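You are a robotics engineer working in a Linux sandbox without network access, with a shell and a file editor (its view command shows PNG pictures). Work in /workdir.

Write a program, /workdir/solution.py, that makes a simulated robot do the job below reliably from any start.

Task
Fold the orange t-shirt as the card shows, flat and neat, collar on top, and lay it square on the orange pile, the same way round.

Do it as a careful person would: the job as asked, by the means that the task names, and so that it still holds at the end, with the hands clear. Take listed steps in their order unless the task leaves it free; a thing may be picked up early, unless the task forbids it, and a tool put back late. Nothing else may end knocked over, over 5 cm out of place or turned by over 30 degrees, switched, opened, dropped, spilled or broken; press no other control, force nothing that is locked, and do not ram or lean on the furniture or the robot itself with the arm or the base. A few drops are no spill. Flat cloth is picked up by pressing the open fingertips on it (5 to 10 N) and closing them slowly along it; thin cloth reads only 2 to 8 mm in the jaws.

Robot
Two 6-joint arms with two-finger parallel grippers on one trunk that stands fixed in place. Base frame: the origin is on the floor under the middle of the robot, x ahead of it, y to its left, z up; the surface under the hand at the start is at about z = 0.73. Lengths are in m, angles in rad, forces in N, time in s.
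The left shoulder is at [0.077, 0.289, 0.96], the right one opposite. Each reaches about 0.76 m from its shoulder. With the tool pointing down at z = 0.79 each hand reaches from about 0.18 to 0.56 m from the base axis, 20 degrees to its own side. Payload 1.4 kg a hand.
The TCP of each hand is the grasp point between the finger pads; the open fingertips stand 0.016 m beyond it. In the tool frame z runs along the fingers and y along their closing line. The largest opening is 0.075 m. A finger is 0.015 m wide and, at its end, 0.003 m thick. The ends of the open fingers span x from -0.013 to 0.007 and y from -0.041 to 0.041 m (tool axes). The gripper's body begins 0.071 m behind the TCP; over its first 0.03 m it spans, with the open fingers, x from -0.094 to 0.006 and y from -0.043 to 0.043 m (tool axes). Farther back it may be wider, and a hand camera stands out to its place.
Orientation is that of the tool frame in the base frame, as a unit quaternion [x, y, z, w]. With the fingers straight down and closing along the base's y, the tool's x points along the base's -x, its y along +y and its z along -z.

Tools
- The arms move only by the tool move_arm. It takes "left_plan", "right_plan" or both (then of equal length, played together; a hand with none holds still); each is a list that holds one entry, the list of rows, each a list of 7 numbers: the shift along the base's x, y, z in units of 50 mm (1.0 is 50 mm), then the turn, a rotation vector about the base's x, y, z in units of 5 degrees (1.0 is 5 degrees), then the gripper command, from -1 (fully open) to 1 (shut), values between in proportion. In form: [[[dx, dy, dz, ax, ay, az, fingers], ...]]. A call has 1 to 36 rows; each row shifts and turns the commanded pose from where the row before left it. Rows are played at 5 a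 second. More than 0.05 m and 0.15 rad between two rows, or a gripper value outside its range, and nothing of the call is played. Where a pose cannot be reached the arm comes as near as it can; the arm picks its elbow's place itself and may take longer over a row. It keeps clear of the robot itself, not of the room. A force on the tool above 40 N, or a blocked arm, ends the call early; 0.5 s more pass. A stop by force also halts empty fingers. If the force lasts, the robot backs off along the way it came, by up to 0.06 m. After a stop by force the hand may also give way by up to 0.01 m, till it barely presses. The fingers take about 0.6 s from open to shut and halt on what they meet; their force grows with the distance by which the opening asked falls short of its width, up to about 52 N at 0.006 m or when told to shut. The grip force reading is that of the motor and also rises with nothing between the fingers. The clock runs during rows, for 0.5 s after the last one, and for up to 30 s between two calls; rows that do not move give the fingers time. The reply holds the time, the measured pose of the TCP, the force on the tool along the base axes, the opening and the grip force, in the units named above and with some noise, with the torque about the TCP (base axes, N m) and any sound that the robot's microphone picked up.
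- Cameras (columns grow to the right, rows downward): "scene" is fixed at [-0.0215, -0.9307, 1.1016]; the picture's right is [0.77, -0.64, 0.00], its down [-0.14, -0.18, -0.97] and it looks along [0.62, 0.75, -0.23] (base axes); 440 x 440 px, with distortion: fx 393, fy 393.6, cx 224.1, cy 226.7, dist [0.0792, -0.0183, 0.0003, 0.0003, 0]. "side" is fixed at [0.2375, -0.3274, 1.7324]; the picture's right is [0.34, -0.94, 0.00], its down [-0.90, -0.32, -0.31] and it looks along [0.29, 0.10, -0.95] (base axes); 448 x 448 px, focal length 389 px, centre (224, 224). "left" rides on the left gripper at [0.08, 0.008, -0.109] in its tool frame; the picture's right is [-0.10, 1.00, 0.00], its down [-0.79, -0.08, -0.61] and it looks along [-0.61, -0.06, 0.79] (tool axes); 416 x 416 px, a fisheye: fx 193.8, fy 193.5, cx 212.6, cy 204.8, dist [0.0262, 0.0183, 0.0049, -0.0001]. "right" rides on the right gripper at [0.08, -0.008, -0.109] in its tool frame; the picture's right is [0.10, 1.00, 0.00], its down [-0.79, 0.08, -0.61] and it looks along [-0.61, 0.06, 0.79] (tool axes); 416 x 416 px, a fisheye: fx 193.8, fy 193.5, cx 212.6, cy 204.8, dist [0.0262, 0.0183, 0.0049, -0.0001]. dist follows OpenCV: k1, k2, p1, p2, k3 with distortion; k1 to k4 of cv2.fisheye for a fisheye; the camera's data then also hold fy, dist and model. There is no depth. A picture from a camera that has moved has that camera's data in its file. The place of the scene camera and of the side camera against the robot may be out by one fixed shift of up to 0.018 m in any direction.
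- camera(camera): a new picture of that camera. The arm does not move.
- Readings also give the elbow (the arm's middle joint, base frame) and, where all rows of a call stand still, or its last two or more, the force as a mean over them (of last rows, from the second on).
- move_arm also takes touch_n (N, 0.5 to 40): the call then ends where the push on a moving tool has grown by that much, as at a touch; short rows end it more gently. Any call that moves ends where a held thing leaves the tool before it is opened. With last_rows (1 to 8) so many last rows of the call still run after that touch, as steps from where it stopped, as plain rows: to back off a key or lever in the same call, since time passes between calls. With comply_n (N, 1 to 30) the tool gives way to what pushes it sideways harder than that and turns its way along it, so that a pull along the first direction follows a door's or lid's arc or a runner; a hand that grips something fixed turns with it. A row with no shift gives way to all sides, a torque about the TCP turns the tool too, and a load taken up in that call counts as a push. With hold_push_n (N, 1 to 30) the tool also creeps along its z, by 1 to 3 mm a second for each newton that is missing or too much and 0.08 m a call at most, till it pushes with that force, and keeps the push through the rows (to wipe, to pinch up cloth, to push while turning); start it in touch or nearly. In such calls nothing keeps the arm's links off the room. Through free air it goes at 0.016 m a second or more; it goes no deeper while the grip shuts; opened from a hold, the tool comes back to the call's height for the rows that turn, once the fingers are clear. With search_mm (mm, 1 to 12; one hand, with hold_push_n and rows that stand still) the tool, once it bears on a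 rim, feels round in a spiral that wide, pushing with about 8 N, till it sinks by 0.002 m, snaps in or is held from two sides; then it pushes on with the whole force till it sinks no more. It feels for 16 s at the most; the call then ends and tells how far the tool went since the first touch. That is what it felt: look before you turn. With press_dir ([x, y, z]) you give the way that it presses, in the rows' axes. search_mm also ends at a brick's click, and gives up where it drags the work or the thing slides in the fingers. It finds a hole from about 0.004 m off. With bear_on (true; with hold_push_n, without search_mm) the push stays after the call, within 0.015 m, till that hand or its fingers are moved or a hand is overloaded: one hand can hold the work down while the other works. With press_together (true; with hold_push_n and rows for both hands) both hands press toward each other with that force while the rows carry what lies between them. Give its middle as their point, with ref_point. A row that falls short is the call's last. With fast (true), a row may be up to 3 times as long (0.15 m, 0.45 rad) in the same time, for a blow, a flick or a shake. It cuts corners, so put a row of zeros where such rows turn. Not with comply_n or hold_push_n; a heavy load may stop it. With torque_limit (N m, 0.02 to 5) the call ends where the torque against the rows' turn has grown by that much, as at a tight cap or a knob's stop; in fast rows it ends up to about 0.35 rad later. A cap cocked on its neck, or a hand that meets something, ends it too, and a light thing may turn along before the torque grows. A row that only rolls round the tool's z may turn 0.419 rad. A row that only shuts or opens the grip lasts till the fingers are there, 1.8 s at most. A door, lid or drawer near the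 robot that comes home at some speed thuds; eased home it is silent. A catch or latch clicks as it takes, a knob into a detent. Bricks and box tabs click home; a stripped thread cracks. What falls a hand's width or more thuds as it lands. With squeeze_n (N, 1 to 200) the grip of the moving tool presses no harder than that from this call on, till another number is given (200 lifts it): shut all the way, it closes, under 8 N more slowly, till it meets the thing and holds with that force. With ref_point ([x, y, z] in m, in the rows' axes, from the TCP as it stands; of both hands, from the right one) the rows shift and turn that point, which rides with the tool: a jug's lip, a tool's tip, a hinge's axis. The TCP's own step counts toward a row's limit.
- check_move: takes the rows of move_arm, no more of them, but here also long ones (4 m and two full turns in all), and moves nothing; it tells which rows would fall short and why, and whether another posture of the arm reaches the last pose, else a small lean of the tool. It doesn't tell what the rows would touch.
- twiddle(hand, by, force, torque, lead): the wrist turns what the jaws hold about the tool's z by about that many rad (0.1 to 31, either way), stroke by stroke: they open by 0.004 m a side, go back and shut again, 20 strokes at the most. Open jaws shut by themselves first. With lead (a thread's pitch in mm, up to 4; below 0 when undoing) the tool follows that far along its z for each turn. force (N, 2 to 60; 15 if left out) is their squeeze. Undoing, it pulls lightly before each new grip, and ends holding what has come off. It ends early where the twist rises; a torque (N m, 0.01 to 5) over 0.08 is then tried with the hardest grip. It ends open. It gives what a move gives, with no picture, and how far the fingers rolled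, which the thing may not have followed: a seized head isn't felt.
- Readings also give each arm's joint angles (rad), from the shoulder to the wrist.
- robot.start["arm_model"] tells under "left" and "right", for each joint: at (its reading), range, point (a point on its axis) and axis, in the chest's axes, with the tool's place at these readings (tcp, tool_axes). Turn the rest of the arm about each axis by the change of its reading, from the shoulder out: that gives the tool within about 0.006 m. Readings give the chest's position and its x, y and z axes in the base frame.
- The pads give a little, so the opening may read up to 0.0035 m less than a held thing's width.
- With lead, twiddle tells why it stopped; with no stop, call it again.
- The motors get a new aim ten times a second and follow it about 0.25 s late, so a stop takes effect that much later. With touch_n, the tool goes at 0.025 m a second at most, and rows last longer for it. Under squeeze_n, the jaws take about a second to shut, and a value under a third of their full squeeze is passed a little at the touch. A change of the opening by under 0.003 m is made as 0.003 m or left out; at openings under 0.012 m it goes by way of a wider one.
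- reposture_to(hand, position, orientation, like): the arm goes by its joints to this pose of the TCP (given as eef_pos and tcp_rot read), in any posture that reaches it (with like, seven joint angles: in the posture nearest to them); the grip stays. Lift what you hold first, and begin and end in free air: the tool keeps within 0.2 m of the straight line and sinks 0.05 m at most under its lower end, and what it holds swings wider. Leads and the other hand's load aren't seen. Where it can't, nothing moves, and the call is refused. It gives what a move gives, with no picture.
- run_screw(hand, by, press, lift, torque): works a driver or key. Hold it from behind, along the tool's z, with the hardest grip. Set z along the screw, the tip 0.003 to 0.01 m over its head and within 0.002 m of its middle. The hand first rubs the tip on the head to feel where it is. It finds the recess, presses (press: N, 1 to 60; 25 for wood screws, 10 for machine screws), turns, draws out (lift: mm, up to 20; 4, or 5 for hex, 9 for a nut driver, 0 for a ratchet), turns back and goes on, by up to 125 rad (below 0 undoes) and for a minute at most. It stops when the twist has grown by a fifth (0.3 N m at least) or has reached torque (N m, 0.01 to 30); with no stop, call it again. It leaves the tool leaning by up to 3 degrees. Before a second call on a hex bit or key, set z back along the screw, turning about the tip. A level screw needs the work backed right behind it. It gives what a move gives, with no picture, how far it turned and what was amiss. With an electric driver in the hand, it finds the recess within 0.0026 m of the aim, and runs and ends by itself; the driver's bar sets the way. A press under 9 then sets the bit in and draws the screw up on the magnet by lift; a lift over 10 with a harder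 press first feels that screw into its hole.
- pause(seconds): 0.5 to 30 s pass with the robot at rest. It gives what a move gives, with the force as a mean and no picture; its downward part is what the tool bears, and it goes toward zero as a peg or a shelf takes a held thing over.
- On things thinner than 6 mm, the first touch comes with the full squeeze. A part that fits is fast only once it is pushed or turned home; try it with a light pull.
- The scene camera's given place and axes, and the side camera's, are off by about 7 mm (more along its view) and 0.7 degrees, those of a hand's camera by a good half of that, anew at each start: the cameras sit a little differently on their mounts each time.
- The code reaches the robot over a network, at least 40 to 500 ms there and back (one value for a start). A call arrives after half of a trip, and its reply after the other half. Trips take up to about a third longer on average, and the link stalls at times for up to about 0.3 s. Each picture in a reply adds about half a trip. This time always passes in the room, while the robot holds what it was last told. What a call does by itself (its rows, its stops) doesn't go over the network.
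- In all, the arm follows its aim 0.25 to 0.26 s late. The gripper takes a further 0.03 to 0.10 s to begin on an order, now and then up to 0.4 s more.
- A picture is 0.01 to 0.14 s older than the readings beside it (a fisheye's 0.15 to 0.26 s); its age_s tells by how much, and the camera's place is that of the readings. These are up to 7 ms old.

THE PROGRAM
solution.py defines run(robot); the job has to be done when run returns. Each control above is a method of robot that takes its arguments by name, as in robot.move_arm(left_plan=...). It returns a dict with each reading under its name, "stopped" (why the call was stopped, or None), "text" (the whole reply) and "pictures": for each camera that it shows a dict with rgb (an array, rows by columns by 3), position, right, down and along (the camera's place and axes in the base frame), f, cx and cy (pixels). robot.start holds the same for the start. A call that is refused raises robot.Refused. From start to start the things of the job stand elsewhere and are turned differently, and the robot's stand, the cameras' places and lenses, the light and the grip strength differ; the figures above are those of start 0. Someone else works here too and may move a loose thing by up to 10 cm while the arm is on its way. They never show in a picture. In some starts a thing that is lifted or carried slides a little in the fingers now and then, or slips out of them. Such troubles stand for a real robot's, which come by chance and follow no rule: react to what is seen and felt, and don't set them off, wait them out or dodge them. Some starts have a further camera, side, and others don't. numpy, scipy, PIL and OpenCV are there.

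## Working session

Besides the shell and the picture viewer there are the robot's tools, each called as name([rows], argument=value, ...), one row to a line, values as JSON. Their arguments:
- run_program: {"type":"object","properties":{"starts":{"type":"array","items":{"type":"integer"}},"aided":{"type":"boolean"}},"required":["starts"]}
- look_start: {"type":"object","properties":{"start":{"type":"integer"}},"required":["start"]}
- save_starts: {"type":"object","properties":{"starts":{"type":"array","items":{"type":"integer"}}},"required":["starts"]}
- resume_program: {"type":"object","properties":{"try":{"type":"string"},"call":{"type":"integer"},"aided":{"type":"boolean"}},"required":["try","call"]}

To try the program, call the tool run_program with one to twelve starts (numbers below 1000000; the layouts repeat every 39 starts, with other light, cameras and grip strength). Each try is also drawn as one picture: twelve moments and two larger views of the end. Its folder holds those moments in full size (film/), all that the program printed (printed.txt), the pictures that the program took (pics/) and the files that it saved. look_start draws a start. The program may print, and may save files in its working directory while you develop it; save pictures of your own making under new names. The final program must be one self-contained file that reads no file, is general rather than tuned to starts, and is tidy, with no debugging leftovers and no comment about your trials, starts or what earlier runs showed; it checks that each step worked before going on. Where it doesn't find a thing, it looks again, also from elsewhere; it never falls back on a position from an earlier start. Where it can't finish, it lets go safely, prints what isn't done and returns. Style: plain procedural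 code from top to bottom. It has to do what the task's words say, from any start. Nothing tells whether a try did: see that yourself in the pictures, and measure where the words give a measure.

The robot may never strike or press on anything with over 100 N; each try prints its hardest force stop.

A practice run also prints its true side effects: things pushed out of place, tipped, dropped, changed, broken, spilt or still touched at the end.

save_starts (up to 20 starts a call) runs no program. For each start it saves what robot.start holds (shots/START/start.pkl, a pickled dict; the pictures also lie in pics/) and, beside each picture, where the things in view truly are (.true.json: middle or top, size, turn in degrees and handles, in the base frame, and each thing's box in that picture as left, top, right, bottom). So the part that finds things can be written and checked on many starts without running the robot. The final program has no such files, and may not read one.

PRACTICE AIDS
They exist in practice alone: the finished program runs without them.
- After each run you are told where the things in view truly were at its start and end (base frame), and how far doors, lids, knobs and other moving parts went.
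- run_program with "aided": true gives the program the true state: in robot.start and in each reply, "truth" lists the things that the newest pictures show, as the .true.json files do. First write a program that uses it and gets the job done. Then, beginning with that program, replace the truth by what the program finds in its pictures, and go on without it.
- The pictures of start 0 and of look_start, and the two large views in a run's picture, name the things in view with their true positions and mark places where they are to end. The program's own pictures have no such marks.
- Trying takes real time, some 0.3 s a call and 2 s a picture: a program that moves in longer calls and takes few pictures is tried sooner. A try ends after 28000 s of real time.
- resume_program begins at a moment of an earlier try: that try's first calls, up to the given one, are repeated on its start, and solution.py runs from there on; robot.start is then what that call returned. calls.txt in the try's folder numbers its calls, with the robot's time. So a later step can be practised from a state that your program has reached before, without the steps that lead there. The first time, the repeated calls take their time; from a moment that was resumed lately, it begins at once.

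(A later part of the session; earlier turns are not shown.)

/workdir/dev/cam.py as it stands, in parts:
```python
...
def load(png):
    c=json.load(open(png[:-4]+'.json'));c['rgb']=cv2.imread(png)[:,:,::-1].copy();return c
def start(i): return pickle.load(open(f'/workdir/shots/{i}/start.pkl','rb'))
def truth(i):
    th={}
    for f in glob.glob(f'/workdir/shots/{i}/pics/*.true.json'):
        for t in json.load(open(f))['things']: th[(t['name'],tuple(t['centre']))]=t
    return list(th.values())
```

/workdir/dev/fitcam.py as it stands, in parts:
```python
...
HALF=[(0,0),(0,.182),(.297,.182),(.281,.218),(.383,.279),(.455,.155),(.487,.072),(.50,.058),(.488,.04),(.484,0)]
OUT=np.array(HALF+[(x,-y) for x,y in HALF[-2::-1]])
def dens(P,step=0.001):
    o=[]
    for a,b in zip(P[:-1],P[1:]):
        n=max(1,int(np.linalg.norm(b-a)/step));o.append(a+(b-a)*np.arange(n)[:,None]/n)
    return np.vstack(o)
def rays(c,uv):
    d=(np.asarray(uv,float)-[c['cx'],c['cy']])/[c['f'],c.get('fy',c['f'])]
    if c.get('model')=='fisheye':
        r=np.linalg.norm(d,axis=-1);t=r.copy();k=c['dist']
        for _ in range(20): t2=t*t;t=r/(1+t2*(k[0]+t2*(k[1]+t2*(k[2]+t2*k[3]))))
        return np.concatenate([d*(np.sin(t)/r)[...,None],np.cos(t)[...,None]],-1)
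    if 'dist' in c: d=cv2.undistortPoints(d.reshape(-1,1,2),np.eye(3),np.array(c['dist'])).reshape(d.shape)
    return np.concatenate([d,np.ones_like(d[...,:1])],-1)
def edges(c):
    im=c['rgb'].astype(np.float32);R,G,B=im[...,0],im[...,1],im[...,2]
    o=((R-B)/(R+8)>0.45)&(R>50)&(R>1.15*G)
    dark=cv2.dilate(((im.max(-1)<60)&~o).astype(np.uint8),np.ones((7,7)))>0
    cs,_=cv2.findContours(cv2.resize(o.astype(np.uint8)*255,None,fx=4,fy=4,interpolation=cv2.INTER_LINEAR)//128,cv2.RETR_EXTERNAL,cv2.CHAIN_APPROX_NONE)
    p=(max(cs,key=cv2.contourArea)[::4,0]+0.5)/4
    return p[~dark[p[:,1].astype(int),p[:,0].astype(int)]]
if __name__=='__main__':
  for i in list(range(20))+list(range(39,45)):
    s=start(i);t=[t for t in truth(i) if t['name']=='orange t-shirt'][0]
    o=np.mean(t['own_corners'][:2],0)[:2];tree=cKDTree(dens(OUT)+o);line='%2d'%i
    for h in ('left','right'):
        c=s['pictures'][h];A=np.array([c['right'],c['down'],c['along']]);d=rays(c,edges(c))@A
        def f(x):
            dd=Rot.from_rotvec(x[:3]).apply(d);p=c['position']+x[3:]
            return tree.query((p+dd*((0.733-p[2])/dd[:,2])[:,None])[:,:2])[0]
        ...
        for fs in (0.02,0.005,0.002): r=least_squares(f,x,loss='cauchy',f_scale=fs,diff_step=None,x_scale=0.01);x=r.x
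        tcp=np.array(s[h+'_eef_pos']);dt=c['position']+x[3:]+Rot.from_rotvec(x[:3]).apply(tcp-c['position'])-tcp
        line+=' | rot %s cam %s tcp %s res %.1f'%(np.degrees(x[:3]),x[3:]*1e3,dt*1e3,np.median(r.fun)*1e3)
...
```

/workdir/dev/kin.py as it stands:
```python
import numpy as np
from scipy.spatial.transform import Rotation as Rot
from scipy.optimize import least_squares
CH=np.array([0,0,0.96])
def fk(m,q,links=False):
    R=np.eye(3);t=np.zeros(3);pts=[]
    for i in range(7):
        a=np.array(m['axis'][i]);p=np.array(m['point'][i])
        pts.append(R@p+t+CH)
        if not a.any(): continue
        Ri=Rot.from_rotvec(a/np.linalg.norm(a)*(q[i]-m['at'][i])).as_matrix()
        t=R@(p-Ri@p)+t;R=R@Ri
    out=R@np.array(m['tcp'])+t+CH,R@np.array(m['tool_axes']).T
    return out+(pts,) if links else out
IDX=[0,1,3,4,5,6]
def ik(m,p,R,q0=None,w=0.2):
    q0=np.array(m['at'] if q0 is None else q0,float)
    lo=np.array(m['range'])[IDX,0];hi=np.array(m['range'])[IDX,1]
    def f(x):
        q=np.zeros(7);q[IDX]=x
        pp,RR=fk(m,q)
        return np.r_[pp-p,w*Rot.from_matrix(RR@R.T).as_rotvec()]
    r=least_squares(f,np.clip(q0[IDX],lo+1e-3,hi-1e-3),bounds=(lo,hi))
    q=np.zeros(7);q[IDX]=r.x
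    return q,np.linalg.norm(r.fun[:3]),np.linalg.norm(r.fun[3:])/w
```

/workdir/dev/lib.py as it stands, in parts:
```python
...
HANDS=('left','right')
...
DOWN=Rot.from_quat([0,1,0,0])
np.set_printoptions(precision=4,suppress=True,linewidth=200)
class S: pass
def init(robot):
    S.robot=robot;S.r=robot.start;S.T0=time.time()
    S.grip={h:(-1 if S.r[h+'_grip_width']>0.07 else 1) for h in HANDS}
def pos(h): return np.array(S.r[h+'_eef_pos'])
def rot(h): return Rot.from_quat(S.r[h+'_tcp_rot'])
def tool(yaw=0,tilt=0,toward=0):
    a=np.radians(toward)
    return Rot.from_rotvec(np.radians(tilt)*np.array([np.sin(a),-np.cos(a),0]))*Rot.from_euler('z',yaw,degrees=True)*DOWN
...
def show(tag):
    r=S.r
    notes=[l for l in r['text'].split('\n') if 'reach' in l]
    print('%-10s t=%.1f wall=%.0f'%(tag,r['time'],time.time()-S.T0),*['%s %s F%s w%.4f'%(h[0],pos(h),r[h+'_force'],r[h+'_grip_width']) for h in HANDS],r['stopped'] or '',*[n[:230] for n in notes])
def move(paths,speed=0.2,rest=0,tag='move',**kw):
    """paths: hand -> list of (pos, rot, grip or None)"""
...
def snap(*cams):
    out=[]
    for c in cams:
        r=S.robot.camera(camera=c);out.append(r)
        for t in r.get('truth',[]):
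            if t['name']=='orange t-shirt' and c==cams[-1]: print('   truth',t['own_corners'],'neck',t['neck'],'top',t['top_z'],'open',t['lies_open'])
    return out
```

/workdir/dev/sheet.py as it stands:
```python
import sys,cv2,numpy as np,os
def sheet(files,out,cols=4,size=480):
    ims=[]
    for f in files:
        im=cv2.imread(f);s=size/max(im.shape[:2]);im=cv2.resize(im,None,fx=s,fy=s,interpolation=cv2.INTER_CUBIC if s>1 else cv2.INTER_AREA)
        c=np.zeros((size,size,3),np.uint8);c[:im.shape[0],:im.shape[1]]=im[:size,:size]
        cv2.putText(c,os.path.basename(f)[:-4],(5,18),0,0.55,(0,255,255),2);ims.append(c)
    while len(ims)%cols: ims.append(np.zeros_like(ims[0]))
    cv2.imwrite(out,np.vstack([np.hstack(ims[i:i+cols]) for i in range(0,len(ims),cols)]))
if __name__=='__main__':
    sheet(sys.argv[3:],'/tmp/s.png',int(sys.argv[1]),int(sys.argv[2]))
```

View /tmp/s.png

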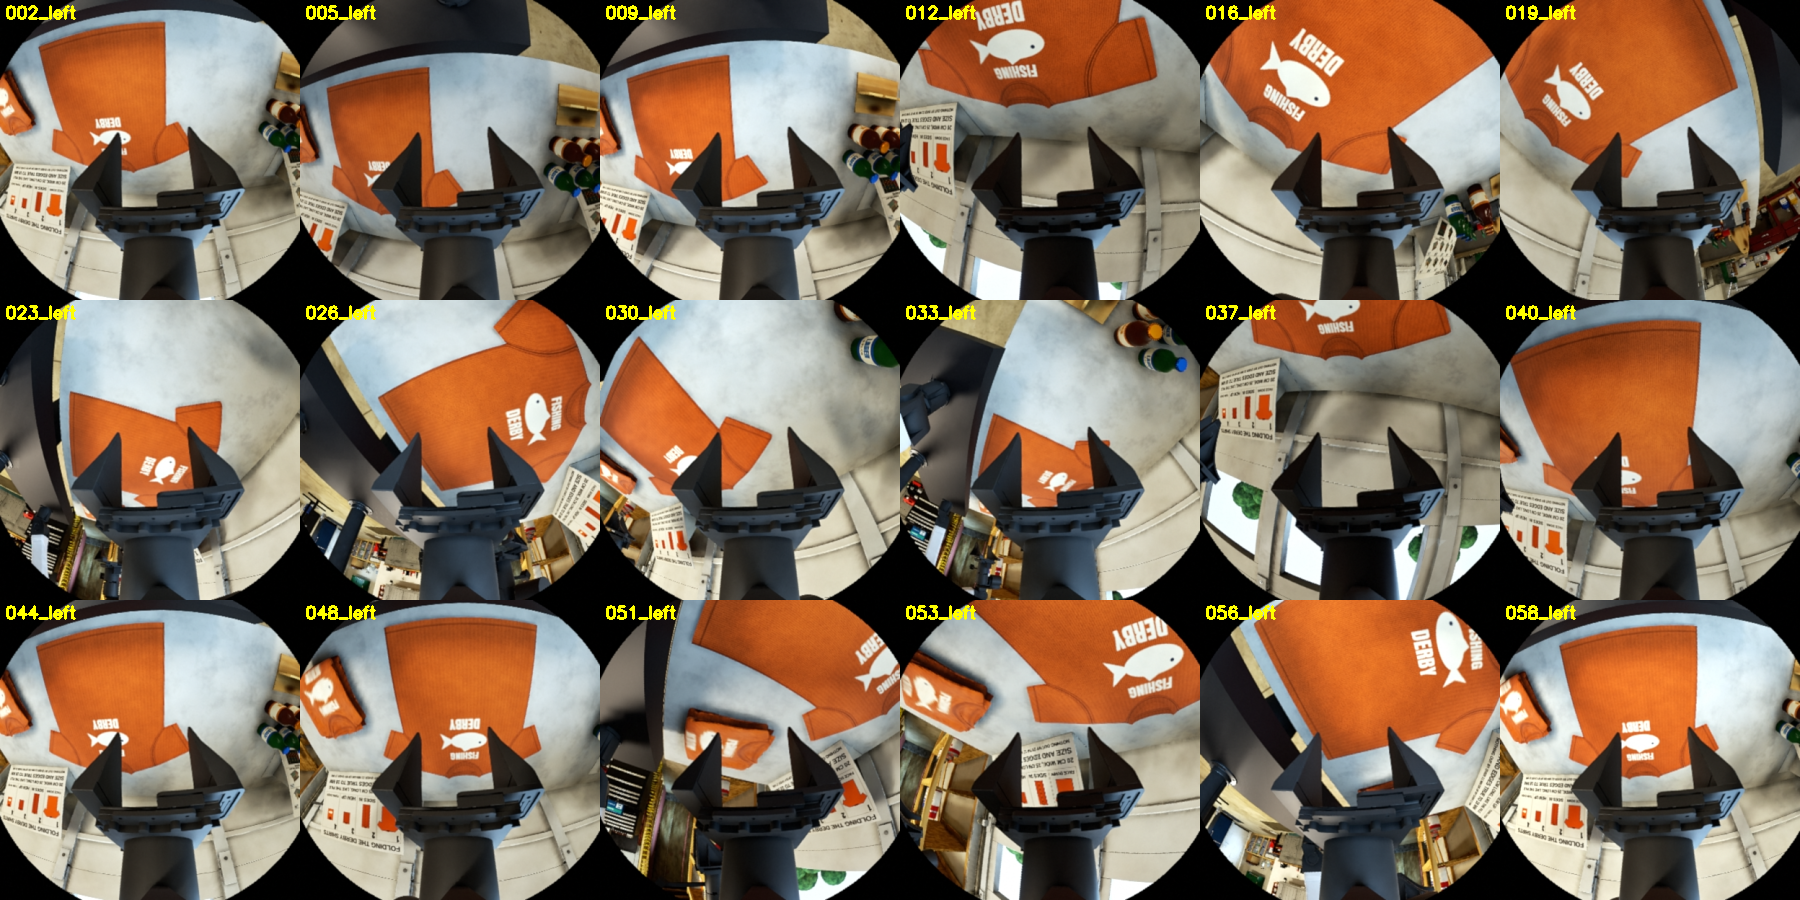

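```bash
cd /workdir/dev; cat > fitjoint.py <<'EOF'
from fitcam import *
from kin import *
import sys
def edges2(c):
    p=edges(c)
    r=np.hypot(p[:,0]-c['cx'],p[:,1]-c['cy'])
    return p[(r<215)&(p.min(1)>3)&(p.max(1)<412)]
for i in (5,14,16):
    s=start(i);t=[t for t in truth(i) if t['name']=='orange t-shirt'][0]
    o=np.mean(t['own_corners'][:2],0)[:2];tree=cKDTree(dens(OUT,0.0005)+o)
    log=pickle.load(open(f'/workdir/runs/004_start{i}/cal.pkl','rb'))
    for h in ('left','right'):
        m=s['arm_model'][h];c=s['pictures'][h];Rt=Rot.from_quat(s[h+'_tcp_rot']).as_matrix()
        A=np.array([c['right'],c['down'],c['along']]).T;MR=Rt.T@A;Mt=Rt.T@(c['position']-s[h+'_eef_pos'])
        V=[]
        for hh,r in log:
            if hh!=h: continue
            c=r['pictures'][h];A=np.array([c['right'],c['down'],c['along']]).T;R=Rot.from_matrix(A@MR.T).as_matrix();p=c['position']-R@Mt
            q,e1,e2=ik(m,p,R);V.append((q,p,R,rays(c,edges2(c))[::2]))
        def pose(x,v,mode):
            q,p,R,d=v;dq=np.zeros(7);dq[IDX]=x[:6]
            p0,R0=fk(m,q);p1,R1=fk(m,q+dq)
            if mode==0: pp,RR=p1-p0+p,R1@R0.T@R
            else:
                pp,RR=p1-p0+p+R@x[12:15]+x[15:18],R1@R0.T@R
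            return pp+RR@(Mt+x[6:9]),RR@Rot.from_rotvec(x[9:12]).as_matrix()@MR
        def res(pc,Rc,d):
            dd=d@Rc.T;k=(0.733-pc[2])/np.minimum(dd[:,2],-0.05)
            return tree.query((pc+dd*k[:,None])[:,:2])[0]*0.3/k*np.minimum(1,-dd[:,2]*1.5)
        for mode in (0,1):
            x=np.zeros(18)
            for fs in (0.02,0.005,0.002):
                r=least_squares(lambda x:np.concatenate([res(*pose(x,v,mode),v[3]) for v in V]+[x*0.01]),x,loss='cauchy',f_scale=fs,x_scale=0.01,max_nfev=30);x=r.x
            print(i,h,mode,'dq',np.degrees(x[:6]),'mount',x[6:9]*1e3,np.degrees(x[9:12]),x[12:]*1e3)
            print('    res',np.array([np.median(res(*pose(x,v,mode),v[3]))*1e3 for v in V]))
        if i==5:
          for v in V:
            pc,Rc=pose(x,v,1)
            y=least_squares(lambda y:np.r_[res(pc+y[3:],Rot.from_rotvec(y[:3]).as_matrix()@Rc,v[3]),y*0.05],np.zeros(6),loss='cauchy',f_scale=0.002,x_scale=0.01).x
            RR=Rot.from_rotvec(y[:3]).as_matrix()@Rc@MR.T
            print('      ',v[1]*100,'dev from model',np.degrees(y[:3]),y[3:]*1e3,' total',np.degrees(Rot.from_matrix(RR@v[2].T).as_rotvec()),(pc+y[3:]-RR@Mt-v[1])*1e3)
EOF
time python3 fitjoint.py
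```

```text
5 left 0 dq [-1.5  2.4 -2.2  2.6 -0.8  1.2] mount [  4.1   1.2 -10.7] [ 0.7 -0.6 -1.4] [0. 0. 0. 0. 0. 0.]
    res [1.1 1.9 1.9 3.9 1.3 1.5 2.3 2.3 2.9 2.7 3.6 3.1 0.8 1.9 6.2 2.8 6.4 1.4]
5 left 1 dq [-0.1  0.3  0.5  1.8 -1.2  2.1] mount [20.9  5.2 90.8] [ 0.3 -0.3 -1.2] [ -18.8   -5.9 -102.3   17.8    8.5   -3. ]
    res [1.1 0.8 1.6 1.6 1.  1.1 0.9 0.6 0.9 1.7 1.4 1.  0.8 0.6 1.8 3.  1.9 1.7]
       [ 34.7  19.9 100. ] dev from model [ 0.2 -0.2  0. ] [-2.2 -2.8  1.5]  total [-0.4  2.3  3.4] [ 0.3  3.2 10.3]
       [30.8 30.  95.3] dev from model [ 0.3 -0.5 -0.1] [-3.  -1.   2.4]  total [-0.   1.8  3.5] [ 5.9  1.  15.4]
       [32.6 29.7 96.8] dev from model [-0.1 -0.4  0. ] [-1.7  2.7 -2.1]  total [-0.6  1.9  3.6] [ 6.   4.1 10.1]
       [54.2 14.8 90.8] dev from model [-0.6 -1.8 -0.3] [-5.1  5.1 -9.4]  total [-2.6  1.2  2. ] [-7.2 11.4 -6.6]
       [46.2 14.8 84.1] dev from model [-0.6 -1.2 -0.7] [-7.   6.6 -5.1]  total [-1.5  1.3  2.4] [-4.5 10.6  1.1]
       [35.2 15.  90.5] dev from model [-0.2  0.   0.2] [1.8 2.  0. ]  total [-0.3  2.5  3.5] [4.7 8.1 7.2]
       [39.9 29.5 94.8] dev from model [-0.1  0.2 -0.7] [ 4.  -1.8 -2.4]  total [-1.3  3.   2.6] [3.8 3.7 3.3]
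       [34.7 15.2 90.5] dev from model [ 0.2 -0.1  0.2] [-0.5 -0.6  1. ]  total [0.5 3.  3.5] [ 1.6 14.3  5.7]
       [44.9 35.2 90.4] dev from model [-0.4 -0.2 -0.7] [ 2.   0.2 -2.6]  total [-2.   2.2  2.6] [3.4 0.4 4.2]
       [30.8 40.  99.8] dev from model [ 0.1 -1.2  0. ] [-10.5   2.7   2.9]  total [-2.   1.1  3.4] [-4.7  3.8  8.7]
       [ 53.7  15.1 105. ] dev from model [ 0.7 -0.8  0.4] [-5.2 -8.3 -2.7]  total [-1.7  2.3  2.2] [-7.8  0.6 -6.1]
       [31.2 14.8 85.4] dev from model [ 0.7 -0.2  0.3] [-1.7 -3.7  1.1]  total [0.5 2.3 3.6] [-1.1  7.  10. ]
       [34.6 20.  99.5] dev from model [ 0.2 -0.1  0.1] [-2.  -2.1  1.4]  total [-0.4  2.4  3.5] [ 0.3  4.  10.1]
       [34.9  1.2 97.1] dev from model [ 0.3 -0.2  0.1] [-1.4 -1.7 -1.4]  total [0.9 2.3 3.5] [ 2.  10.6  6.9]
       [ 29.9 -15.1  90.7] dev from model [ 1.8 -0.   0.5] [-0.5 -8.9  3.1]  total [2.7 3.1 3.3] [ 3.1 16.5  1.5]
       [44.8 -9.5 89.3] dev from model [ 1.9 -2.2  1.6] [ -5.4 -15.8 -10.9]  total [1.4 1.3 4. ] [ -2.8   6.8 -11.2]
       [30.6 -1.3 88.9] dev from model [ 1.6  0.7 -0.2] [ 9.2 -8.2  3.9]  total [3.  3.5 3.2] [12.2 14.8  8.3]
       [34.6 10.3 99.5] dev from model [ 0.6 -0.1 -0.1] [-2.8 -7.2  0.6]  total [0.8 2.4 3.3] [0.2 2.8 9.6]
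5 right 0 dq [-2.5  4.2 -4.6  5.3 -1.  -2.3] mount [ 0.8 -0.2  0.2] [ 0.3 -0.6 -2.8] [0. 0. 0. 0. 0. 0.]
    res [  1.    2.    1.7   5.6   9.1   1.  182.9   1.8 213.4 157.7   7.9   2.2   1.2   2.8   2.1   3.2   4.9   1.4]
5 right 1 dq [ 0.1  1.1 -0.4  4.5 -1.  -0.7] mount [20.4 -9.7 66.4] [ 0.  -0.2 -2.6] [-23.4   3.9 -71.7  29.   -1.6  -6.9]
    res [  0.7   0.7   0.9   1.3   1.9   0.9 171.6   0.9 193.8 147.7   0.8   0.9   0.7   0.9   0.8   1.7   1.    1.4]
       [ 34.9 -20.1  99. ] dev from model [-0.1  0.  -0. ] [-0.7  0.5 -1. ]  total [-0.5  5.1  3.4] [ 8.4 -6.2  1.1]
       [ 31.2 -29.9  96.1] dev from model [-1.2  0.2  0.2] [ 5.3  1.3 16.9]  total [0.6 5.2 3.2] [17.6 -1.5 23.5]
       [ 32.1 -29.6  96.7] dev from model [-1.2  0.3 -0. ] [ 5.1  0.1 16. ]  total [0.5 5.3 3.1] [16.7 -2.9 21.7]
       [ 53.5 -15.   90.9] dev from model [ 0.3 -2.1 -0.2] [-6.6  0.7 -9.4]  total [-1.7  2.4  3.3] [  0.7  -6.5 -17.9]
       [ 46.2 -14.7  84.1] dev from model [ 0.2 -1.   0.1] [-1.6 -1.8 -7.3]  total [-0.9  4.   3.6] [  2.6  -9.6 -12.6]
       [ 35.2 -15.   90.5] dev from model [ 0.6  0.2 -0.6] [ 2.7 -3.5  0.4]  total [-0.3  5.4  2.9] [  5.3 -12.   -2.4]
       [ 39.9 -29.5  94.9] dev from model [-54.9  42.9 -13.6] [ 110.   267.4 -274.9]  total [-52.6  49.1 -13.4] [  32.4  159.7 -273.4]
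       [ 34.5 -15.4  90.3] dev from model [0.5 0.1 0.2] [ 1.1 -2.  -2.3]  total [-1.3  5.   3.6] [ 9.3 -8.7 -5.7]
       [ 44.9 -35.1  90.4] dev from model [ -4.4  -0.3 -30.3] [-53.8 201.8 130.6]  total [ -1.7   4.3 -27. ] [-26.8 162.5 125.9]
       [ 30.6 -39.9  99.8] dev from model [-26.4   1.5  -9.2] [ 115.7  325.2 -226.6]  total [-23.6   6.7  -6.9] [ 132.2  273.5 -252.4]
       [ 53.9 -15.2 105.1] dev from model [-0.2 -1.6 -0.5] [-11.1   4.7  -6.8]  total [-2.8  2.7  2.7] [ -2.8  -2.9 -21.6]
       [ 30.9 -14.9  85.5] dev from model [-0.2 -0.1 -0.2] [-1.5  0.5  0.6]  total [-1.8  4.8  3.3] [  7. -12.   2.]
       [ 34.5 -20.1  99.6] dev from model [-0.1 -0.2  0.1] [-1.2  1.7  0.6]  total [-0.6  5.   3.5] [ 8.  -5.2  2.4]
       [35.8 -0.7 97.3] dev from model [-0.5 -0.3  0.3] [-1.5  3.6  0.3]  total [-3.2  4.   3.7] [  9.5 -13.5  -2.1]
       [28.5 13.4 90.4] dev from model [-0.7  0.3 -0.3] [0.7 3.  3.5]  total [-5.3  2.7  3.3] [ 17.  -20.4  -5.7]
       [45.2  9.9 90. ] dev from model [-2.4 -1.8 -2.7] [-12.4  18.7  -1.7]  total [-6.5  1.4  0.7] [  2.9  -6.4 -17.1]
       [30.3  0.9 88.7] dev from model [-0.   0.6 -0.7] [ 3.5 -0.3 -0.7]  total [-3.4  4.4  2.7] [ 16.7 -15.1  -3.6]
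       [35.6 -9.1 98.8] dev from model [-0.2 -0.1  0.2] [-1.2  3.1  0.1]  total [-2.1  4.7  3.7] [ 9.  -9.5  0.2]
14 left 0 dq [-0.1  0.8  0.4 -2.4  0.2  2.5] mount [ 10.1   1.7 -14.6] [ 0.5 -0.4  0.2] [0. 0. 0. 0. 0. 0.]
    res [1.1 1.4 2.4 1.5 1.1 1.5 1.3 0.8 2.7 1.9 1.3 0.8 0.9 2.8 3.3 1.6 1.9 2.6]
14 left 1 dq [ 0.3  0.9 -0.9 -2.  -0.2  2.4] mount [ -42.4  -41.1 -214.4] [ 0.1 -0.2  0. ] [ 51.8  38.  203.7  -0.3   4.1  -3.7]
    res [1.1 0.8 1.8 1.  0.9 1.  1.  0.7 1.4 1.5 1.3 1.2 0.9 2.3 2.2 2.  1.  1.9]
14 right 0 dq [ 1.  -0.4  1.5 -4.1  1.1 -0.4] mount [ -2.   -0.5 -10.9] [ 0.3 -0.3  2.1] [0. 0. 0. 0. 0. 0.]
    res [  0.8   2.    4.    1.    1.2   1.2   1.6   1.2 138.2 118.7   1.    1.5   1.2   2.8   1.7   2.4   1.6   3.7]
14 right 1 dq [ 0.9 -0.2 -1.  -3.1  1.   0.7] mount [ 22.4   8.6 -90.4] [ 0.5 -0.2  0.9] [-25.9 -10.4  81.6  -6.7  -4.6  -8.1]
    res [  1.1   1.    1.8   1.    0.9   0.6   0.8   0.8 144.8 119.7   0.8   1.    0.8   1.    2.3   4.7   1.2   2.7]
16 left 0 dq [-4.8  5.8 -6.3  8.  -1.9 -2. ] mount [  5.6 -10.6  -1.6] [-1.5 -0.6  0.1] [0. 0. 0. 0. 0. 0.]
    res [  1.4   2.6   2.7   7.3  10.8   3.3   9.5   2.4  11.6 314.   12.8   2.9   1.5   3.7   1.5  14.1   8.4   1.8]
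16 left 1 dq [-0.   0.   1.1  1.1 -0.2 -8.3] mount [-343.7 -643.3 1224.6] [-0.9  5.7 -9.7] [  224.5   659.3 -1271.1    48.1     5.2   -16.1]
    res [  0.7   4.4   3.7   1.3  12.4   4.8  11.6  13.4   4.1 271.4   0.9   1.5   1.2   4.4   2.6   2.2  15.3   1.3]
16 right 0 dq [-0.5  0.6 -0.2 -0.4 -0.6  3.3] mount [  8.   -1.3 -10.4] [-0.3 -0.7 -0.8] [0. 0. 0. 0. 0. 0.]
    res [  1.2   0.9   1.5   1.5   1.    1.1   1.5   0.7   1.1 134.9   1.2   1.    0.8   1.1   2.    1.3   1.2   1.3]
16 right 1 dq [-0.1  0.1 -0.1 -0.2 -0.9  4.7] mount [ 59.7 -93.   22.7] [-0.1 -0.7 -2.1] [-59.2  85.2 -33.8   2.3  -4.6  -3.2]
    res [  1.2   0.6   1.    1.2   1.2   0.9   1.3   0.7   0.6 133.3   1.1   0.8   0.8   0.8   1.3   1.3   0.6   1.2]
real	2m10.019s
user	3m7.212s
sys	0m0.322s
```

```bash
cd /workdir/dev; cat > fitjoint2.py <<'EOF'
from fitcam import *
from kin import *
import sys
from scipy.ndimage import map_coordinates, distance_transform_edt
def edges_all(c):
    im=c['rgb'].astype(np.float32);R,G,B=im[...,0],im[...,1],im[...,2]
    o=((R-B)/(R+8)>0.45)&(R>50)&(R>1.15*G)
    dark=cv2.dilate(((im.max(-1)<75)&~o).astype(np.uint8),np.ones((7,7)))>0
    cs,_=cv2.findContours(cv2.resize(o.astype(np.uint8)*255,None,fx=4,fy=4,interpolation=cv2.INTER_LINEAR)//128,cv2.RETR_EXTERNAL,cv2.CHAIN_APPROX_NONE)
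    out=[]
    for k in cs:
        if cv2.contourArea(k)<16*300: continue
        p=(k[::8,0]+0.5)/4;p=p[~dark[p[:,1].astype(int),p[:,0].astype(int)]]
        r=np.hypot(p[:,0]-c['cx'],p[:,1]-c['cy'])
        out.append(p[(r<215)&(p.min(1)>3)&(p.max(1)<412)])
    return out
g=np.zeros((1600,1600),np.uint8);cv2.fillPoly(g,[np.round(((OUT+[0.15,0.4])/0.0005)[:,::-1]).astype(np.int32)],1)
SD=(distance_transform_edt(1-g)-distance_transform_edt(g))*0.0005
def sd(P): return map_coordinates(SD,((P+[0.15,0.4])/0.0005).T,order=1,mode='nearest')
def grav(m,q):
    p,R,pts=fk(m,q,True);pts=np.array(pts)
    com=[((pts[1]+pts[3])/2,1.3,1),((pts[3]+pts[4])/2,1.0,3),(pts[5],0.45,4),(pts[6],0.4,5),(p+R@[-0.04,0,-0.08],0.7,6)]
    tau=np.zeros(7)
    for j in IDX:
        dq=np.zeros(7);dq[j]=1e-4;ax=Rot.from_matrix(fk(m,q+dq)[1]@R.T).as_rotvec()/1e-4
        tau[j]=sum(np.cross(c-pts[j],[0,0,-9.81*w])@ax for c,w,k in com if k>=j)
    return tau
DATA={}
for i in (5,14,16):
    s=start(i);t=[t for t in truth(i) if t['name']=='orange t-shirt'][0]
    o=np.mean(t['own_corners'][:2],0)[:2]
    log=pickle.load(open(f'/workdir/runs/004_start{i}/cal.pkl','rb'))
    for h in ('left','right'):
        m=s['arm_model'][h];c=s['pictures'][h];Rt=Rot.from_quat(s[h+'_tcp_rot']).as_matrix()
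        A=np.array([c['right'],c['down'],c['along']]).T;MR=Rt.T@A;Mt=Rt.T@(c['position']-s[h+'_eef_pos'])
        V=[]
        for hh,r in log:
            if hh!=h: continue
            c=r['pictures'][h];A=np.array([c['right'],c['down'],c['along']]).T;R=Rot.from_matrix(A@MR.T).as_matrix();p=c['position']-R@Mt
            q,e1,e2=ik(m,p,R);ds=[]
            for e in edges_all(c):
                if len(e)<5: continue
                d=rays(c,e);dd=d@A.T;P=(c['position']+dd*((0.733-c['position'][2])/np.minimum(dd[:,2],-0.05))[:,None])[:,:2]
                if np.median(np.abs(sd(P-o)))<0.06 and P[:,1].mean()>o[1]-0.27: ds.append(d)
            if ds and len(np.vstack(ds))>60: V.append((q,p,R,np.vstack(ds),grav(m,q),fk(m,q)))
        DATA[i,h]=(m,MR,Mt,V,o)
def res(pc,Rc,d,o):
    dd=d@Rc.T;k=(0.733-pc[2])/np.minimum(dd[:,2],-0.05)
    return sd((pc+dd*k[:,None])[:,:2]-o)*0.3/k*np.minimum(1,-dd[:,2]*1.5)
if __name__=='__main__':
  for key,(m,MR,Mt,V,o) in DATA.items():
    def pose(x,v):
        q,p,R,d,tau,(p0,R0)=v;dq=np.zeros(7);dq[IDX]=x[:6];dq[[1,3,4]]+=x[15:18]*tau[[1,3,4]]
        p1,R1=fk(m,q+dq);pp,RR=p1-p0+p+x[12:15],R1@R0.T@R
        return pp+RR@(Mt+x[6:9]),RR@Rot.from_rotvec(x[9:12]).as_matrix()@MR
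    x=np.zeros(18);W=np.r_[[0.03]*6,[0.5]*3,[0.3]*3,[0.05]*3,[0.2]*3]
    for fs in (0.02,0.005,0.002):
        r=least_squares(lambda x:np.concatenate([res(*pose(x,v),v[3],o) for v in V]+[x*W]),x,loss='cauchy',f_scale=fs,x_scale=0.01,max_nfev=30);x=r.x
    print(key,'dq',np.degrees(x[:6]),'mount',x[6:9]*1e3,np.degrees(x[9:12]),'shift',x[12:15]*1e3,'compl mrad/Nm',x[15:]*1e3)
    print('    res',np.array([np.median(np.abs(res(*pose(x,v),v[3],o)))*1e3 for v in V]))
EOF
time python3 fitjoint2.py
```

```text
(5, 'left') dq [-0.2 -1.8  3.7  2.2 -1.2  3.2] mount [ 3.   1.2 -6.3] [ 0.4 -0.4 -0. ] shift [16.8  6.8 -1.4] compl mrad/Nm [ 2.1 -9.  15.9]
    res [1.1 1.  1.5 2.9 0.8 1.  1.2 0.7 1.2 1.6 1.6 0.8 1.  0.8 1.6 2.5 2.  1.8]
(5, 'right') dq [ 0.  -1.5  2.4  5.1 -1.1 -3.5] mount [-1.1 -0.2 -3.2] [-0.  -0.4 -0. ] shift [28.7 -1.  -9.3] compl mrad/Nm [ 2.1 -6.2  9.7]
    res [1.  1.  0.6 1.5 1.2 1.3 0.9 1.1 1.4 1.1 1.1 0.9 1.1 1.  2.1 1.  1.5]
(14, 'left') dq [ 0.1 -2.8  3.  -1.6 -0.1  2.1] mount [ 8.4 -0.6 -5.5] [ 0.3 -0.3 -0. ] shift [-0.8  3.1 -4.5] compl mrad/Nm [ 3.  -8.4 15.8]
    res [1.2 1.  1.2 1.4 0.8 0.8 0.9 0.9 1.7 1.3 1.1 1.2 1.  2.5 2.2 1.8 1.4 1.8]
(14, 'right') dq [ 0.7 -4.2  2.6 -3.1  1.   1.2] mount [-3.8 -2.7 -0.5] [ 0.5 -0.2  0.1] shift [-6.8 -2.1 -7.2] compl mrad/Nm [ 3.4 -5.4 11.6]
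    res [1.1 1.  1.8 1.7 1.  0.8 0.9 1.1 1.6 2.  1.2 1.3 0.9 0.9 1.9 3.  1.3 2.5]
(16, 'left') dq [-0.5 -0.7  2.1  7.7 -1.1  0.8] mount [-0.2  1.6 -1.4] [ 0.2 -0.5 -0. ] shift [36.6  4.3 -5.8] compl mrad/Nm [ 1.9 -5.9 14.4]
    res [0.8 1.3 0.8 0.8 2.3 1.1 1.  0.8 0.8 1.2 0.8 1.4 2.1 1.2 2.  1. ]
(16, 'right') dq [-0.1 -0.9  1.4 -0.1 -0.8  2.5] mount [ 7.   1.4 -6.7] [-0.2 -0.6 -0. ] shift [ 1.4 -4.  -2.3] compl mrad/Nm [ 1.  -4.8  8.8]
    res [1.3 0.7 1.  1.  1.  0.9 1.5 0.8 0.9 2.1 1.5 1.1 0.9 1.1 1.4 1.4 0.9 1.3]
real	0m15.046s
user	0m26.520s
sys	0m0.231s
```

```bash
cd /workdir
python3 - <<'EOF'
s=open('/workdir/dev/lib.py').read()
s=s.replace("class S: pass","""class S: pass
import os,re,builtins
LOG=open('log.txt','w')
def print(*a): builtins.print(*a,file=LOG,flush=True)""")
s+='''
def g_of(w): return float(1-2*w/0.075)
def pinch(hs,w,force=7,wait=6,n=8,**kw):
    g=g_of(w)
    pl=[[[0,0,0,0,0,0,float(v)] for v in [g]*wait+list(np.linspace(g,1,n+1)[1:])+[1]]]
    S.r=S.robot.move_arm(**{h+'_plan':pl for h in hs},hold_push_n=force,**kw)
    for h in hs:S.grip[h]=1
    show('pinch')
def park():
    move({h:[(pos(h)+[0,0,0.08],None)] for h in HANDS if pos(h)[2]<0.88} or {'left':[(pos('left'),None)]})
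    move({h:[((0.33,s*0.3,1.0),tool(),-1)] for h,s in zip(HANDS,(1,-1))},speed=0.25)
'''
open('/workdir/dev/lib.py','w').write(s)
EOF
cat > dev/e1.py <<'EOF'
def run(robot):
    init(robot)
    builtins.print(os.getcwd(),os.listdir('.'),[ (k,v) for k,v in os.environ.items() if 'start' in (k+v).lower()])
    builtins.print(robot.start['pictures']['scene']['position'])
EOF
cat dev/lib.py dev/e1.py > solution.py
```

```text
(no output)
```

run_program(starts=[4,43])

```text
start 4: the program ran to its end; ended at 0 s after 0 calls; force stops 0; side effects: none; picture: runs/005_start4/film.png
truly, at the start (base frame, m): orange t-shirt middle [0.434, 0.0, 0.732], its own corners (two of the hem, then the upper outer ends) [[0.174, 0.182, 0.732], [0.174, -0.182, 0.733], [0.561, -0.275, 0.733], [0.561, 0.274, 0.733]], the middle of its top edge [0.658, 0.0, 0.732], 100% lying open; folded orange t-shirt middle [0.333, -0.378, 0.761], turned -105.0 degrees; folded orange t-shirt middle [0.331, -0.377, 0.74], turned -107.0 degrees; small brown beer bottle middle [0.38, 0.553, 0.8], turned -10.0 degrees; small green beer bottle middle [0.467, 0.553, 0.8], turned 60.0 degrees
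truly, at the end (base frame, m): orange t-shirt middle [0.434, 0.0, 0.732], its own corners (two of the hem, then the upper outer ends) [[0.174, 0.182, 0.732], [0.174, -0.182, 0.733], [0.561, -0.275, 0.733], [0.561, 0.274, 0.733]], the middle of its top edge [0.658, 0.0, 0.732], 100% lying open; folded orange t-shirt middle [0.333, -0.378, 0.761], turned -105.0 degrees; folded orange t-shirt middle [0.331, -0.377, 0.74], turned -107.0 degrees; small brown beer bottle middle [0.38, 0.553, 0.8], turned -10.0 degrees; small green beer bottle middle [0.467, 0.553, 0.8], turned 60.0 degrees
/workdir/runs/005_start4 ['log.txt', '.link', 'solution.py', 'printed.txt', 'pics'] [('PWD', '/workdir/runs/005_start4')]
[-0.3905 -1.1175  1.1527]

start 43: the program ran to its end; ended at 0 s after 0 calls; force stops 0; side effects: none; picture: runs/005_start43/film.png
truly, at the start (base frame, m): orange t-shirt middle [0.434, 0.0, 0.732], its own corners (two of the hem, then the upper outer ends) [[0.174, 0.182, 0.732], [0.174, -0.182, 0.733], [0.561, -0.275, 0.733], [0.561, 0.274, 0.733]], the middle of its top edge [0.658, 0.0, 0.732], 100% lying open; folded orange t-shirt middle [0.333, -0.378, 0.761], turned -105.0 degrees; folded orange t-shirt middle [0.331, -0.377, 0.74], turned -107.0 degrees
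truly, at the end (base frame, m): orange t-shirt middle [0.434, 0.0, 0.732], its own corners (two of the hem, then the upper outer ends) [[0.174, 0.182, 0.732], [0.174, -0.182, 0.733], [0.561, -0.275, 0.733], [0.561, 0.274, 0.733]], the middle of its top edge [0.658, 0.0, 0.732], 100% lying open; folded orange t-shirt middle [0.333, -0.378, 0.761], turned -105.0 degrees; folded orange t-shirt middle [0.331, -0.377, 0.74], turned -107.0 degrees
/workdir/runs/005_start43 ['log.txt', '.link', 'solution.py', 'printed.txt', 'pics'] [('PWD', '/workdir/runs/005_start43')]
[ 0.2387 -1.0535  1.1021]
```

```bash
cd /workdir; cat > dev/e1.py <<'EOF'
ZT=0.749
def arc(p0,p1,hgt,n=8,z1=0.757):
    p0=np.array(p0[:2]);p1=np.array(p1[:2])
    return [np.r_[p0+(p1-p0)*(1-np.cos(a))/2,ZT+(z1-ZT)*a/np.pi+hgt*np.sin(a)] for a in np.linspace(0,np.pi,n+1)[1:]]
def approach(T,w):
    move({h:[((p[0],p[1],0.83),R,g_of(w)),((p[0],p[1],0.765),R)] for h,(p,R) in T.items()},speed=0.25,rest=1)
    move({h:[((p[0],p[1],0.758),R)] for h,(p,R) in T.items()},rest=1)
def release(hs,w=0.03):
    move({h:[(pos(h),None,g_of(w)),(pos(h),None),(pos(h),None),(pos(h)+[0,0,0.08],None)] for h in hs})
def fold(T,w=0.04):
    approach({h:(t[0],t[2]) for h,t in T.items()},w);snap(*T)
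    pinch(list(T),w,wait=4);snap(*T)
    move({h:[(p,None) for p in arc(t[0],t[1],t[3])] for h,t in T.items()},speed=0.15);snap(*T,'scene')
    release(list(T));snap(*T)
def run(robot):
    init(robot)
    k=int(re.search(r'start(\d+)',os.getcwd()).group(1))//39
    if k==0:
        fold({'right':((0.27,-0.18),(0.27,-0.035),tool(),0.06),'left':((0.42,0.18),(0.42,0.035),tool(),0.06)})
        park();snap('side','left','right')
        fold({'right':((0.51,-0.243),(0.51,0.033),tool(30),0.11)})
        park();snap('side','left','right')
    if k==1:
        fold({'left':((0.27,-0.18),(0.27,-0.035),tool(0,15),0.06),'right':((0.51,-0.243),(0.51,0.033),tool(0,20),0.11)})
        park();snap('side','left','right')
        fold({'right':((0.27,0.18),(0.27,0.035),tool(0,15),0.06),'left':((0.51,0.243),(0.51,-0.033),tool(0,20),0.11)})
        park();snap('side','left','right')
    if k in(2,3):
        if k==2: T={h:((0.60,s*0.16),tool(0,30)) for h,s in zip(HANDS,(1,-1))}
        else: T={h:((0.607,s*0.18),tool(-s*60,25,-s*60)) for h,s in zip(HANDS,(1,-1))}
        approach(T,0.04);snap(*T);pinch(list(T),0.04,wait=4);snap(*T)
        y=0.15 if k==2 else 0.17
        yaw=0 if k==2 else -60
        move({h:[((0.58,0.03+s*y,0.9),tool(s*yaw,45)),((0.62,0.03+s*y,1.15),tool(s*yaw,70)),((0.70,0.03+s*y,1.22),tool(s*yaw,88))] for h,s in zip(HANDS,(1,-1))},rest=3);snap('scene','side')
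        move({h:[((0.60,0.03+s*y,1.07),tool(s*yaw,55)),((0.42,0.03+s*y,0.89),tool(s*yaw,10)),((0.30,0.03+s*y,0.79),tool(s*yaw,-15)),((0.26,0.03+s*y,0.76),tool(s*yaw,-25))] for h,s in zip(HANDS,(1,-1))},rest=1);snap('scene','side')
        release(HANDS);park();snap('side','left','right')
    if k==4:
        fold({'right':((0.3,-0.18),(0.3,-0.14),tool(),0.02),'left':((0.3,0.18),(0.3,0.09),tool(),0.04)})
        park();snap('side','left','right')
        fold({'right':((0.48,-0.12),(0.48,-0.12),tool(0,15),0.03),'left':((0.48,0.12),(0.48,0.12),tool(0,15),0.03)},0.075)
        park();snap('side','left','right')
EOF
cat dev/lib.py dev/e1.py > solution.py
```

```text
(no output)
```

run_program(starts=[4,43,82,121,160], aided=true)

```text
start 4: the program ran to its end; ended at 52 s after 34 calls; force stops 0; side effects: none; picture: runs/006_start4/film.png
truly, at the start (base frame, m): orange t-shirt middle [0.434, 0.0, 0.732], its own corners (two of the hem, then the upper outer ends) [[0.174, 0.182, 0.732], [0.174, -0.182, 0.733], [0.561, -0.275, 0.733], [0.561, 0.274, 0.733]], the middle of its top edge [0.658, 0.0, 0.732], 100% lying open; folded orange t-shirt middle [0.333, -0.378, 0.761], turned -105.0 degrees; folded orange t-shirt middle [0.331, -0.377, 0.74], turned -107.0 degrees; small brown beer bottle middle [0.38, 0.553, 0.8], turned -10.0 degrees; small green beer bottle middle [0.467, 0.553, 0.8], turned 60.0 degrees
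truly, at the end (base frame, m): orange t-shirt middle [0.424, 0.007, 0.734], its own corners (two of the hem, then the upper outer ends) [[0.168, 0.166, 0.732], [0.216, -0.113, 0.747], [0.501, -0.25, 0.731], [0.551, 0.27, 0.731]], the middle of its top edge [0.646, -0.004, 0.732], 89% lying open; folded orange t-shirt middle [0.333, -0.378, 0.761], turned -105.0 degrees; folded orange t-shirt middle [0.331, -0.377, 0.74], turned -107.0 degrees; small brown beer bottle middle [0.38, 0.553, 0.8], turned -10.0 degrees; small green beer bottle middle [0.467, 0.553, 0.8], turned 60.0 degrees; small brown beer bottle middle [0.38, 0.639, 0.8], turned -50.0 degrees; small green beer bottle middle [0.467, 0.639, 0.8], turned 20.0 degrees; caddy floor middle [0.26, 0.635, 0.759], turned -90.0 degrees

start 43: the program ran to its end; ended at 43 s after 38 calls; force stops 0; side effects: none; picture: runs/006_start43/film.png
truly, at the start (base frame, m): orange t-shirt middle [0.434, 0.0, 0.732], its own corners (two of the hem, then the upper outer ends) [[0.174, 0.182, 0.732], [0.174, -0.182, 0.733], [0.561, -0.275, 0.733], [0.561, 0.274, 0.733]], the middle of its top edge [0.658, 0.0, 0.732], 100% lying open; folded orange t-shirt middle [0.333, -0.378, 0.761], turned -105.0 degrees; folded orange t-shirt middle [0.331, -0.377, 0.74], turned -107.0 degrees
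truly, at the end (base frame, m): orange t-shirt middle [0.44, 0.001, 0.734], its own corners (two of the hem, then the upper outer ends) [[0.185, 0.154, 0.732], [0.2, -0.206, 0.744], [0.529, -0.067, 0.745], [0.576, 0.25, 0.732]], the middle of its top edge [0.659, -0.029, 0.732], 84% lying open; folded orange t-shirt middle [0.333, -0.378, 0.761], turned -105.0 degrees; folded orange t-shirt middle [0.331, -0.377, 0.74], turned -107.0 degrees

start 82: the program ran to its end; ended at 39 s after 19 calls; force stops 0; side effects: none; picture: runs/006_start82/film.png
truly, at the start (base frame, m): orange t-shirt middle [0.434, 0.0, 0.732], its own corners (two of the hem, then the upper outer ends) [[0.174, 0.182, 0.732], [0.174, -0.182, 0.733], [0.561, -0.275, 0.733], [0.561, 0.274, 0.733]], the middle of its top edge [0.658, 0.0, 0.732], 100% lying open; folded orange t-shirt middle [0.333, -0.378, 0.761], turned -105.0 degrees; folded orange t-shirt middle [0.331, -0.377, 0.74], turned -107.0 degrees
truly, at the end (base frame, m): orange t-shirt middle [0.399, 0.038, 0.738], its own corners (two of the hem, then the upper outer ends) [[0.59, 0.186, 0.735], [0.616, -0.138, 0.742], [0.336, -0.146, 0.731], [0.343, 0.228, 0.732]], the middle of its top edge [0.306, 0.04, 0.736], 73% lying open; folded orange t-shirt middle [0.333, -0.378, 0.761], turned -105.0 degrees; folded orange t-shirt middle [0.331, -0.377, 0.74], turned -107.0 degrees; small brown beer bottle middle [0.38, 0.553, 0.8], turned -10.0 degrees; small green beer bottle middle [0.467, 0.553, 0.8], turned 60.0 degrees; small brown beer bottle middle [0.38, 0.639, 0.8], turned -50.0 degrees; small green beer bottle middle [0.467, 0.639, 0.8], turned 20.0 degrees; caddy floor middle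 [0.26, 0.635, 0.759], turned -90.0 degrees

start 121: the program ran to its end; ended at 27 s after 19 calls; force stops 0; side effects: none; picture: runs/006_start121/film.png
truly, at the start (base frame, m): orange t-shirt middle [0.434, 0.0, 0.732], its own corners (two of the hem, then the upper outer ends) [[0.174, 0.182, 0.732], [0.174, -0.182, 0.733], [0.561, -0.275, 0.733], [0.561, 0.274, 0.733]], the middle of its top edge [0.658, 0.0, 0.732], 100% lying open; folded orange t-shirt middle [0.333, -0.378, 0.761], turned -105.0 degrees; folded orange t-shirt middle [0.331, -0.377, 0.74], turned -107.0 degrees
truly, at the end (base frame, m): orange t-shirt middle [0.412, 0.023, 0.734], its own corners (two of the hem, then the upper outer ends) [[0.657, 0.208, 0.732], [0.66, -0.152, 0.734], [0.28, -0.241, 0.738], [0.276, 0.284, 0.743]], the middle of its top edge [0.321, 0.017, 0.736], 89% lying open; folded orange t-shirt middle [0.333, -0.378, 0.761], turned -105.0 degrees; folded orange t-shirt middle [0.331, -0.377, 0.74], turned -107.0 degrees; small brown beer bottle middle [0.38, 0.553, 0.8], turned -10.0 degrees; small green beer bottle middle [0.467, 0.553, 0.8], turned 60.0 degrees; small brown beer bottle middle [0.38, 0.639, 0.8], turned -50.0 degrees; small green beer bottle middle [0.467, 0.639, 0.8], turned 20.0 degrees; caddy floor middle [0.26, 0.635, 0.759], turned -90.0 degrees

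start 160: the program ran to its end; ended at 46 s after 38 calls; force stops 0; side effects: none; picture: runs/006_start160/film.png
truly, at the start (base frame, m): orange t-shirt middle [0.434, 0.0, 0.732], its own corners (two of the hem, then the upper outer ends) [[0.174, 0.182, 0.732], [0.174, -0.182, 0.733], [0.561, -0.275, 0.733], [0.561, 0.274, 0.733]], the middle of its top edge [0.658, 0.0, 0.732], 100% lying open; folded orange t-shirt middle [0.333, -0.378, 0.761], turned -105.0 degrees; folded orange t-shirt middle [0.331, -0.377, 0.74], turned -107.0 degrees
truly, at the end (base frame, m): orange t-shirt middle [0.426, -0.007, 0.734], its own corners (two of the hem, then the upper outer ends) [[0.193, 0.125, 0.745], [0.185, -0.175, 0.738], [0.511, -0.263, 0.733], [0.505, 0.239, 0.731]], the middle of its top edge [0.64, -0.01, 0.732], 88% lying open; folded orange t-shirt middle [0.333, -0.378, 0.761], turned -105.0 degrees; folded orange t-shirt middle [0.331, -0.377, 0.74], turned -107.0 degrees; small brown beer bottle middle [0.38, 0.553, 0.8], turned -10.0 degrees; small green beer bottle middle [0.467, 0.553, 0.8], turned 60.0 degrees; small brown beer bottle middle [0.38, 0.639, 0.8], turned -50.0 degrees; small green beer bottle middle [0.467, 0.639, 0.8], turned 20.0 degrees; caddy floor middle [0.26, 0.635, 0.759], turned -90.0 degrees
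```

```bash
cd /workdir/runs; python3 ../dev/sheet.py 6 320 $(ls 006_start4/pics/*.png | grep -v /000) ; cp /tmp/s.png /tmp/s1.png; python3 ../dev/sheet.py 6 320 $(ls 006_start43/pics/*.png | grep -v /000); cp /tmp/s.png /tmp/s2.png; grep -h -e pinch 006_start{4,43,82,121,160}/log.txt | cut -c1-200
```

```text
pinch      t=18.5 wall=186 l [0.4238 0.1719 0.747 ] F[-1.0, 0.8, 9.4] w0.0000 r [ 0.2723 -0.1742  0.7469] F[-1.1, -0.2, 9.1] w0.0015 
pinch      t=41.2 wall=313 l [0.3267 0.2998 1.0081] F[4.6, -0.6, 1.1] w0.0744 r [ 0.5119 -0.2407  0.7456] F[-0.7, 0.2, 8.3] w0.0000 
pinch      t=22.1 wall=242 l [ 0.2676 -0.1884  0.7719] F[-4.6, 9.1, 8.7] w0.0000 r [ 0.5435 -0.2416  0.7469] F[-6.6, -0.7, 9.1] w0.0025 
pinch      t=36.9 wall=310 l [0.2909 0.0003 0.8459] F[-5.4, 5.1, 2.8] w0.0000 r [ 0.4622 -0.0307  0.881 ] F[3.7, -6.8, 1.0] w0.0000 
pinch      t=20.5 wall=283 l [0.6647 0.1496 0.7478] F[-9.0, 1.1, 9.3] w0.0021 r [ 0.6626 -0.1517  0.7458] F[-9.1, -0.9, 9.3] w0.0017 
pinch      t=10.1 wall=70 l [0.6341 0.1643 0.7483] F[-6.8, 2.3, 7.9] w0.0027 r [ 0.6342 -0.1653  0.7482] F[-8.8, -2.5, 7.5] w0.0020 
pinch      t=8.2 wall=51 l [0.3026 0.1709 0.7475] F[-0.2, -1.1, 9.5] w0.0023 r [ 0.3038 -0.173   0.7469] F[-0.7, 1.8, 10.6] w0.0000 
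pinch      t=34.1 wall=252 l [0.498  0.1141 0.7486] F[-5.4, 1.7, 8.6] w0.0038 r [ 0.5    -0.1095  0.7472] F[-5.5, -0.8, 8.5] w0.0038 
```

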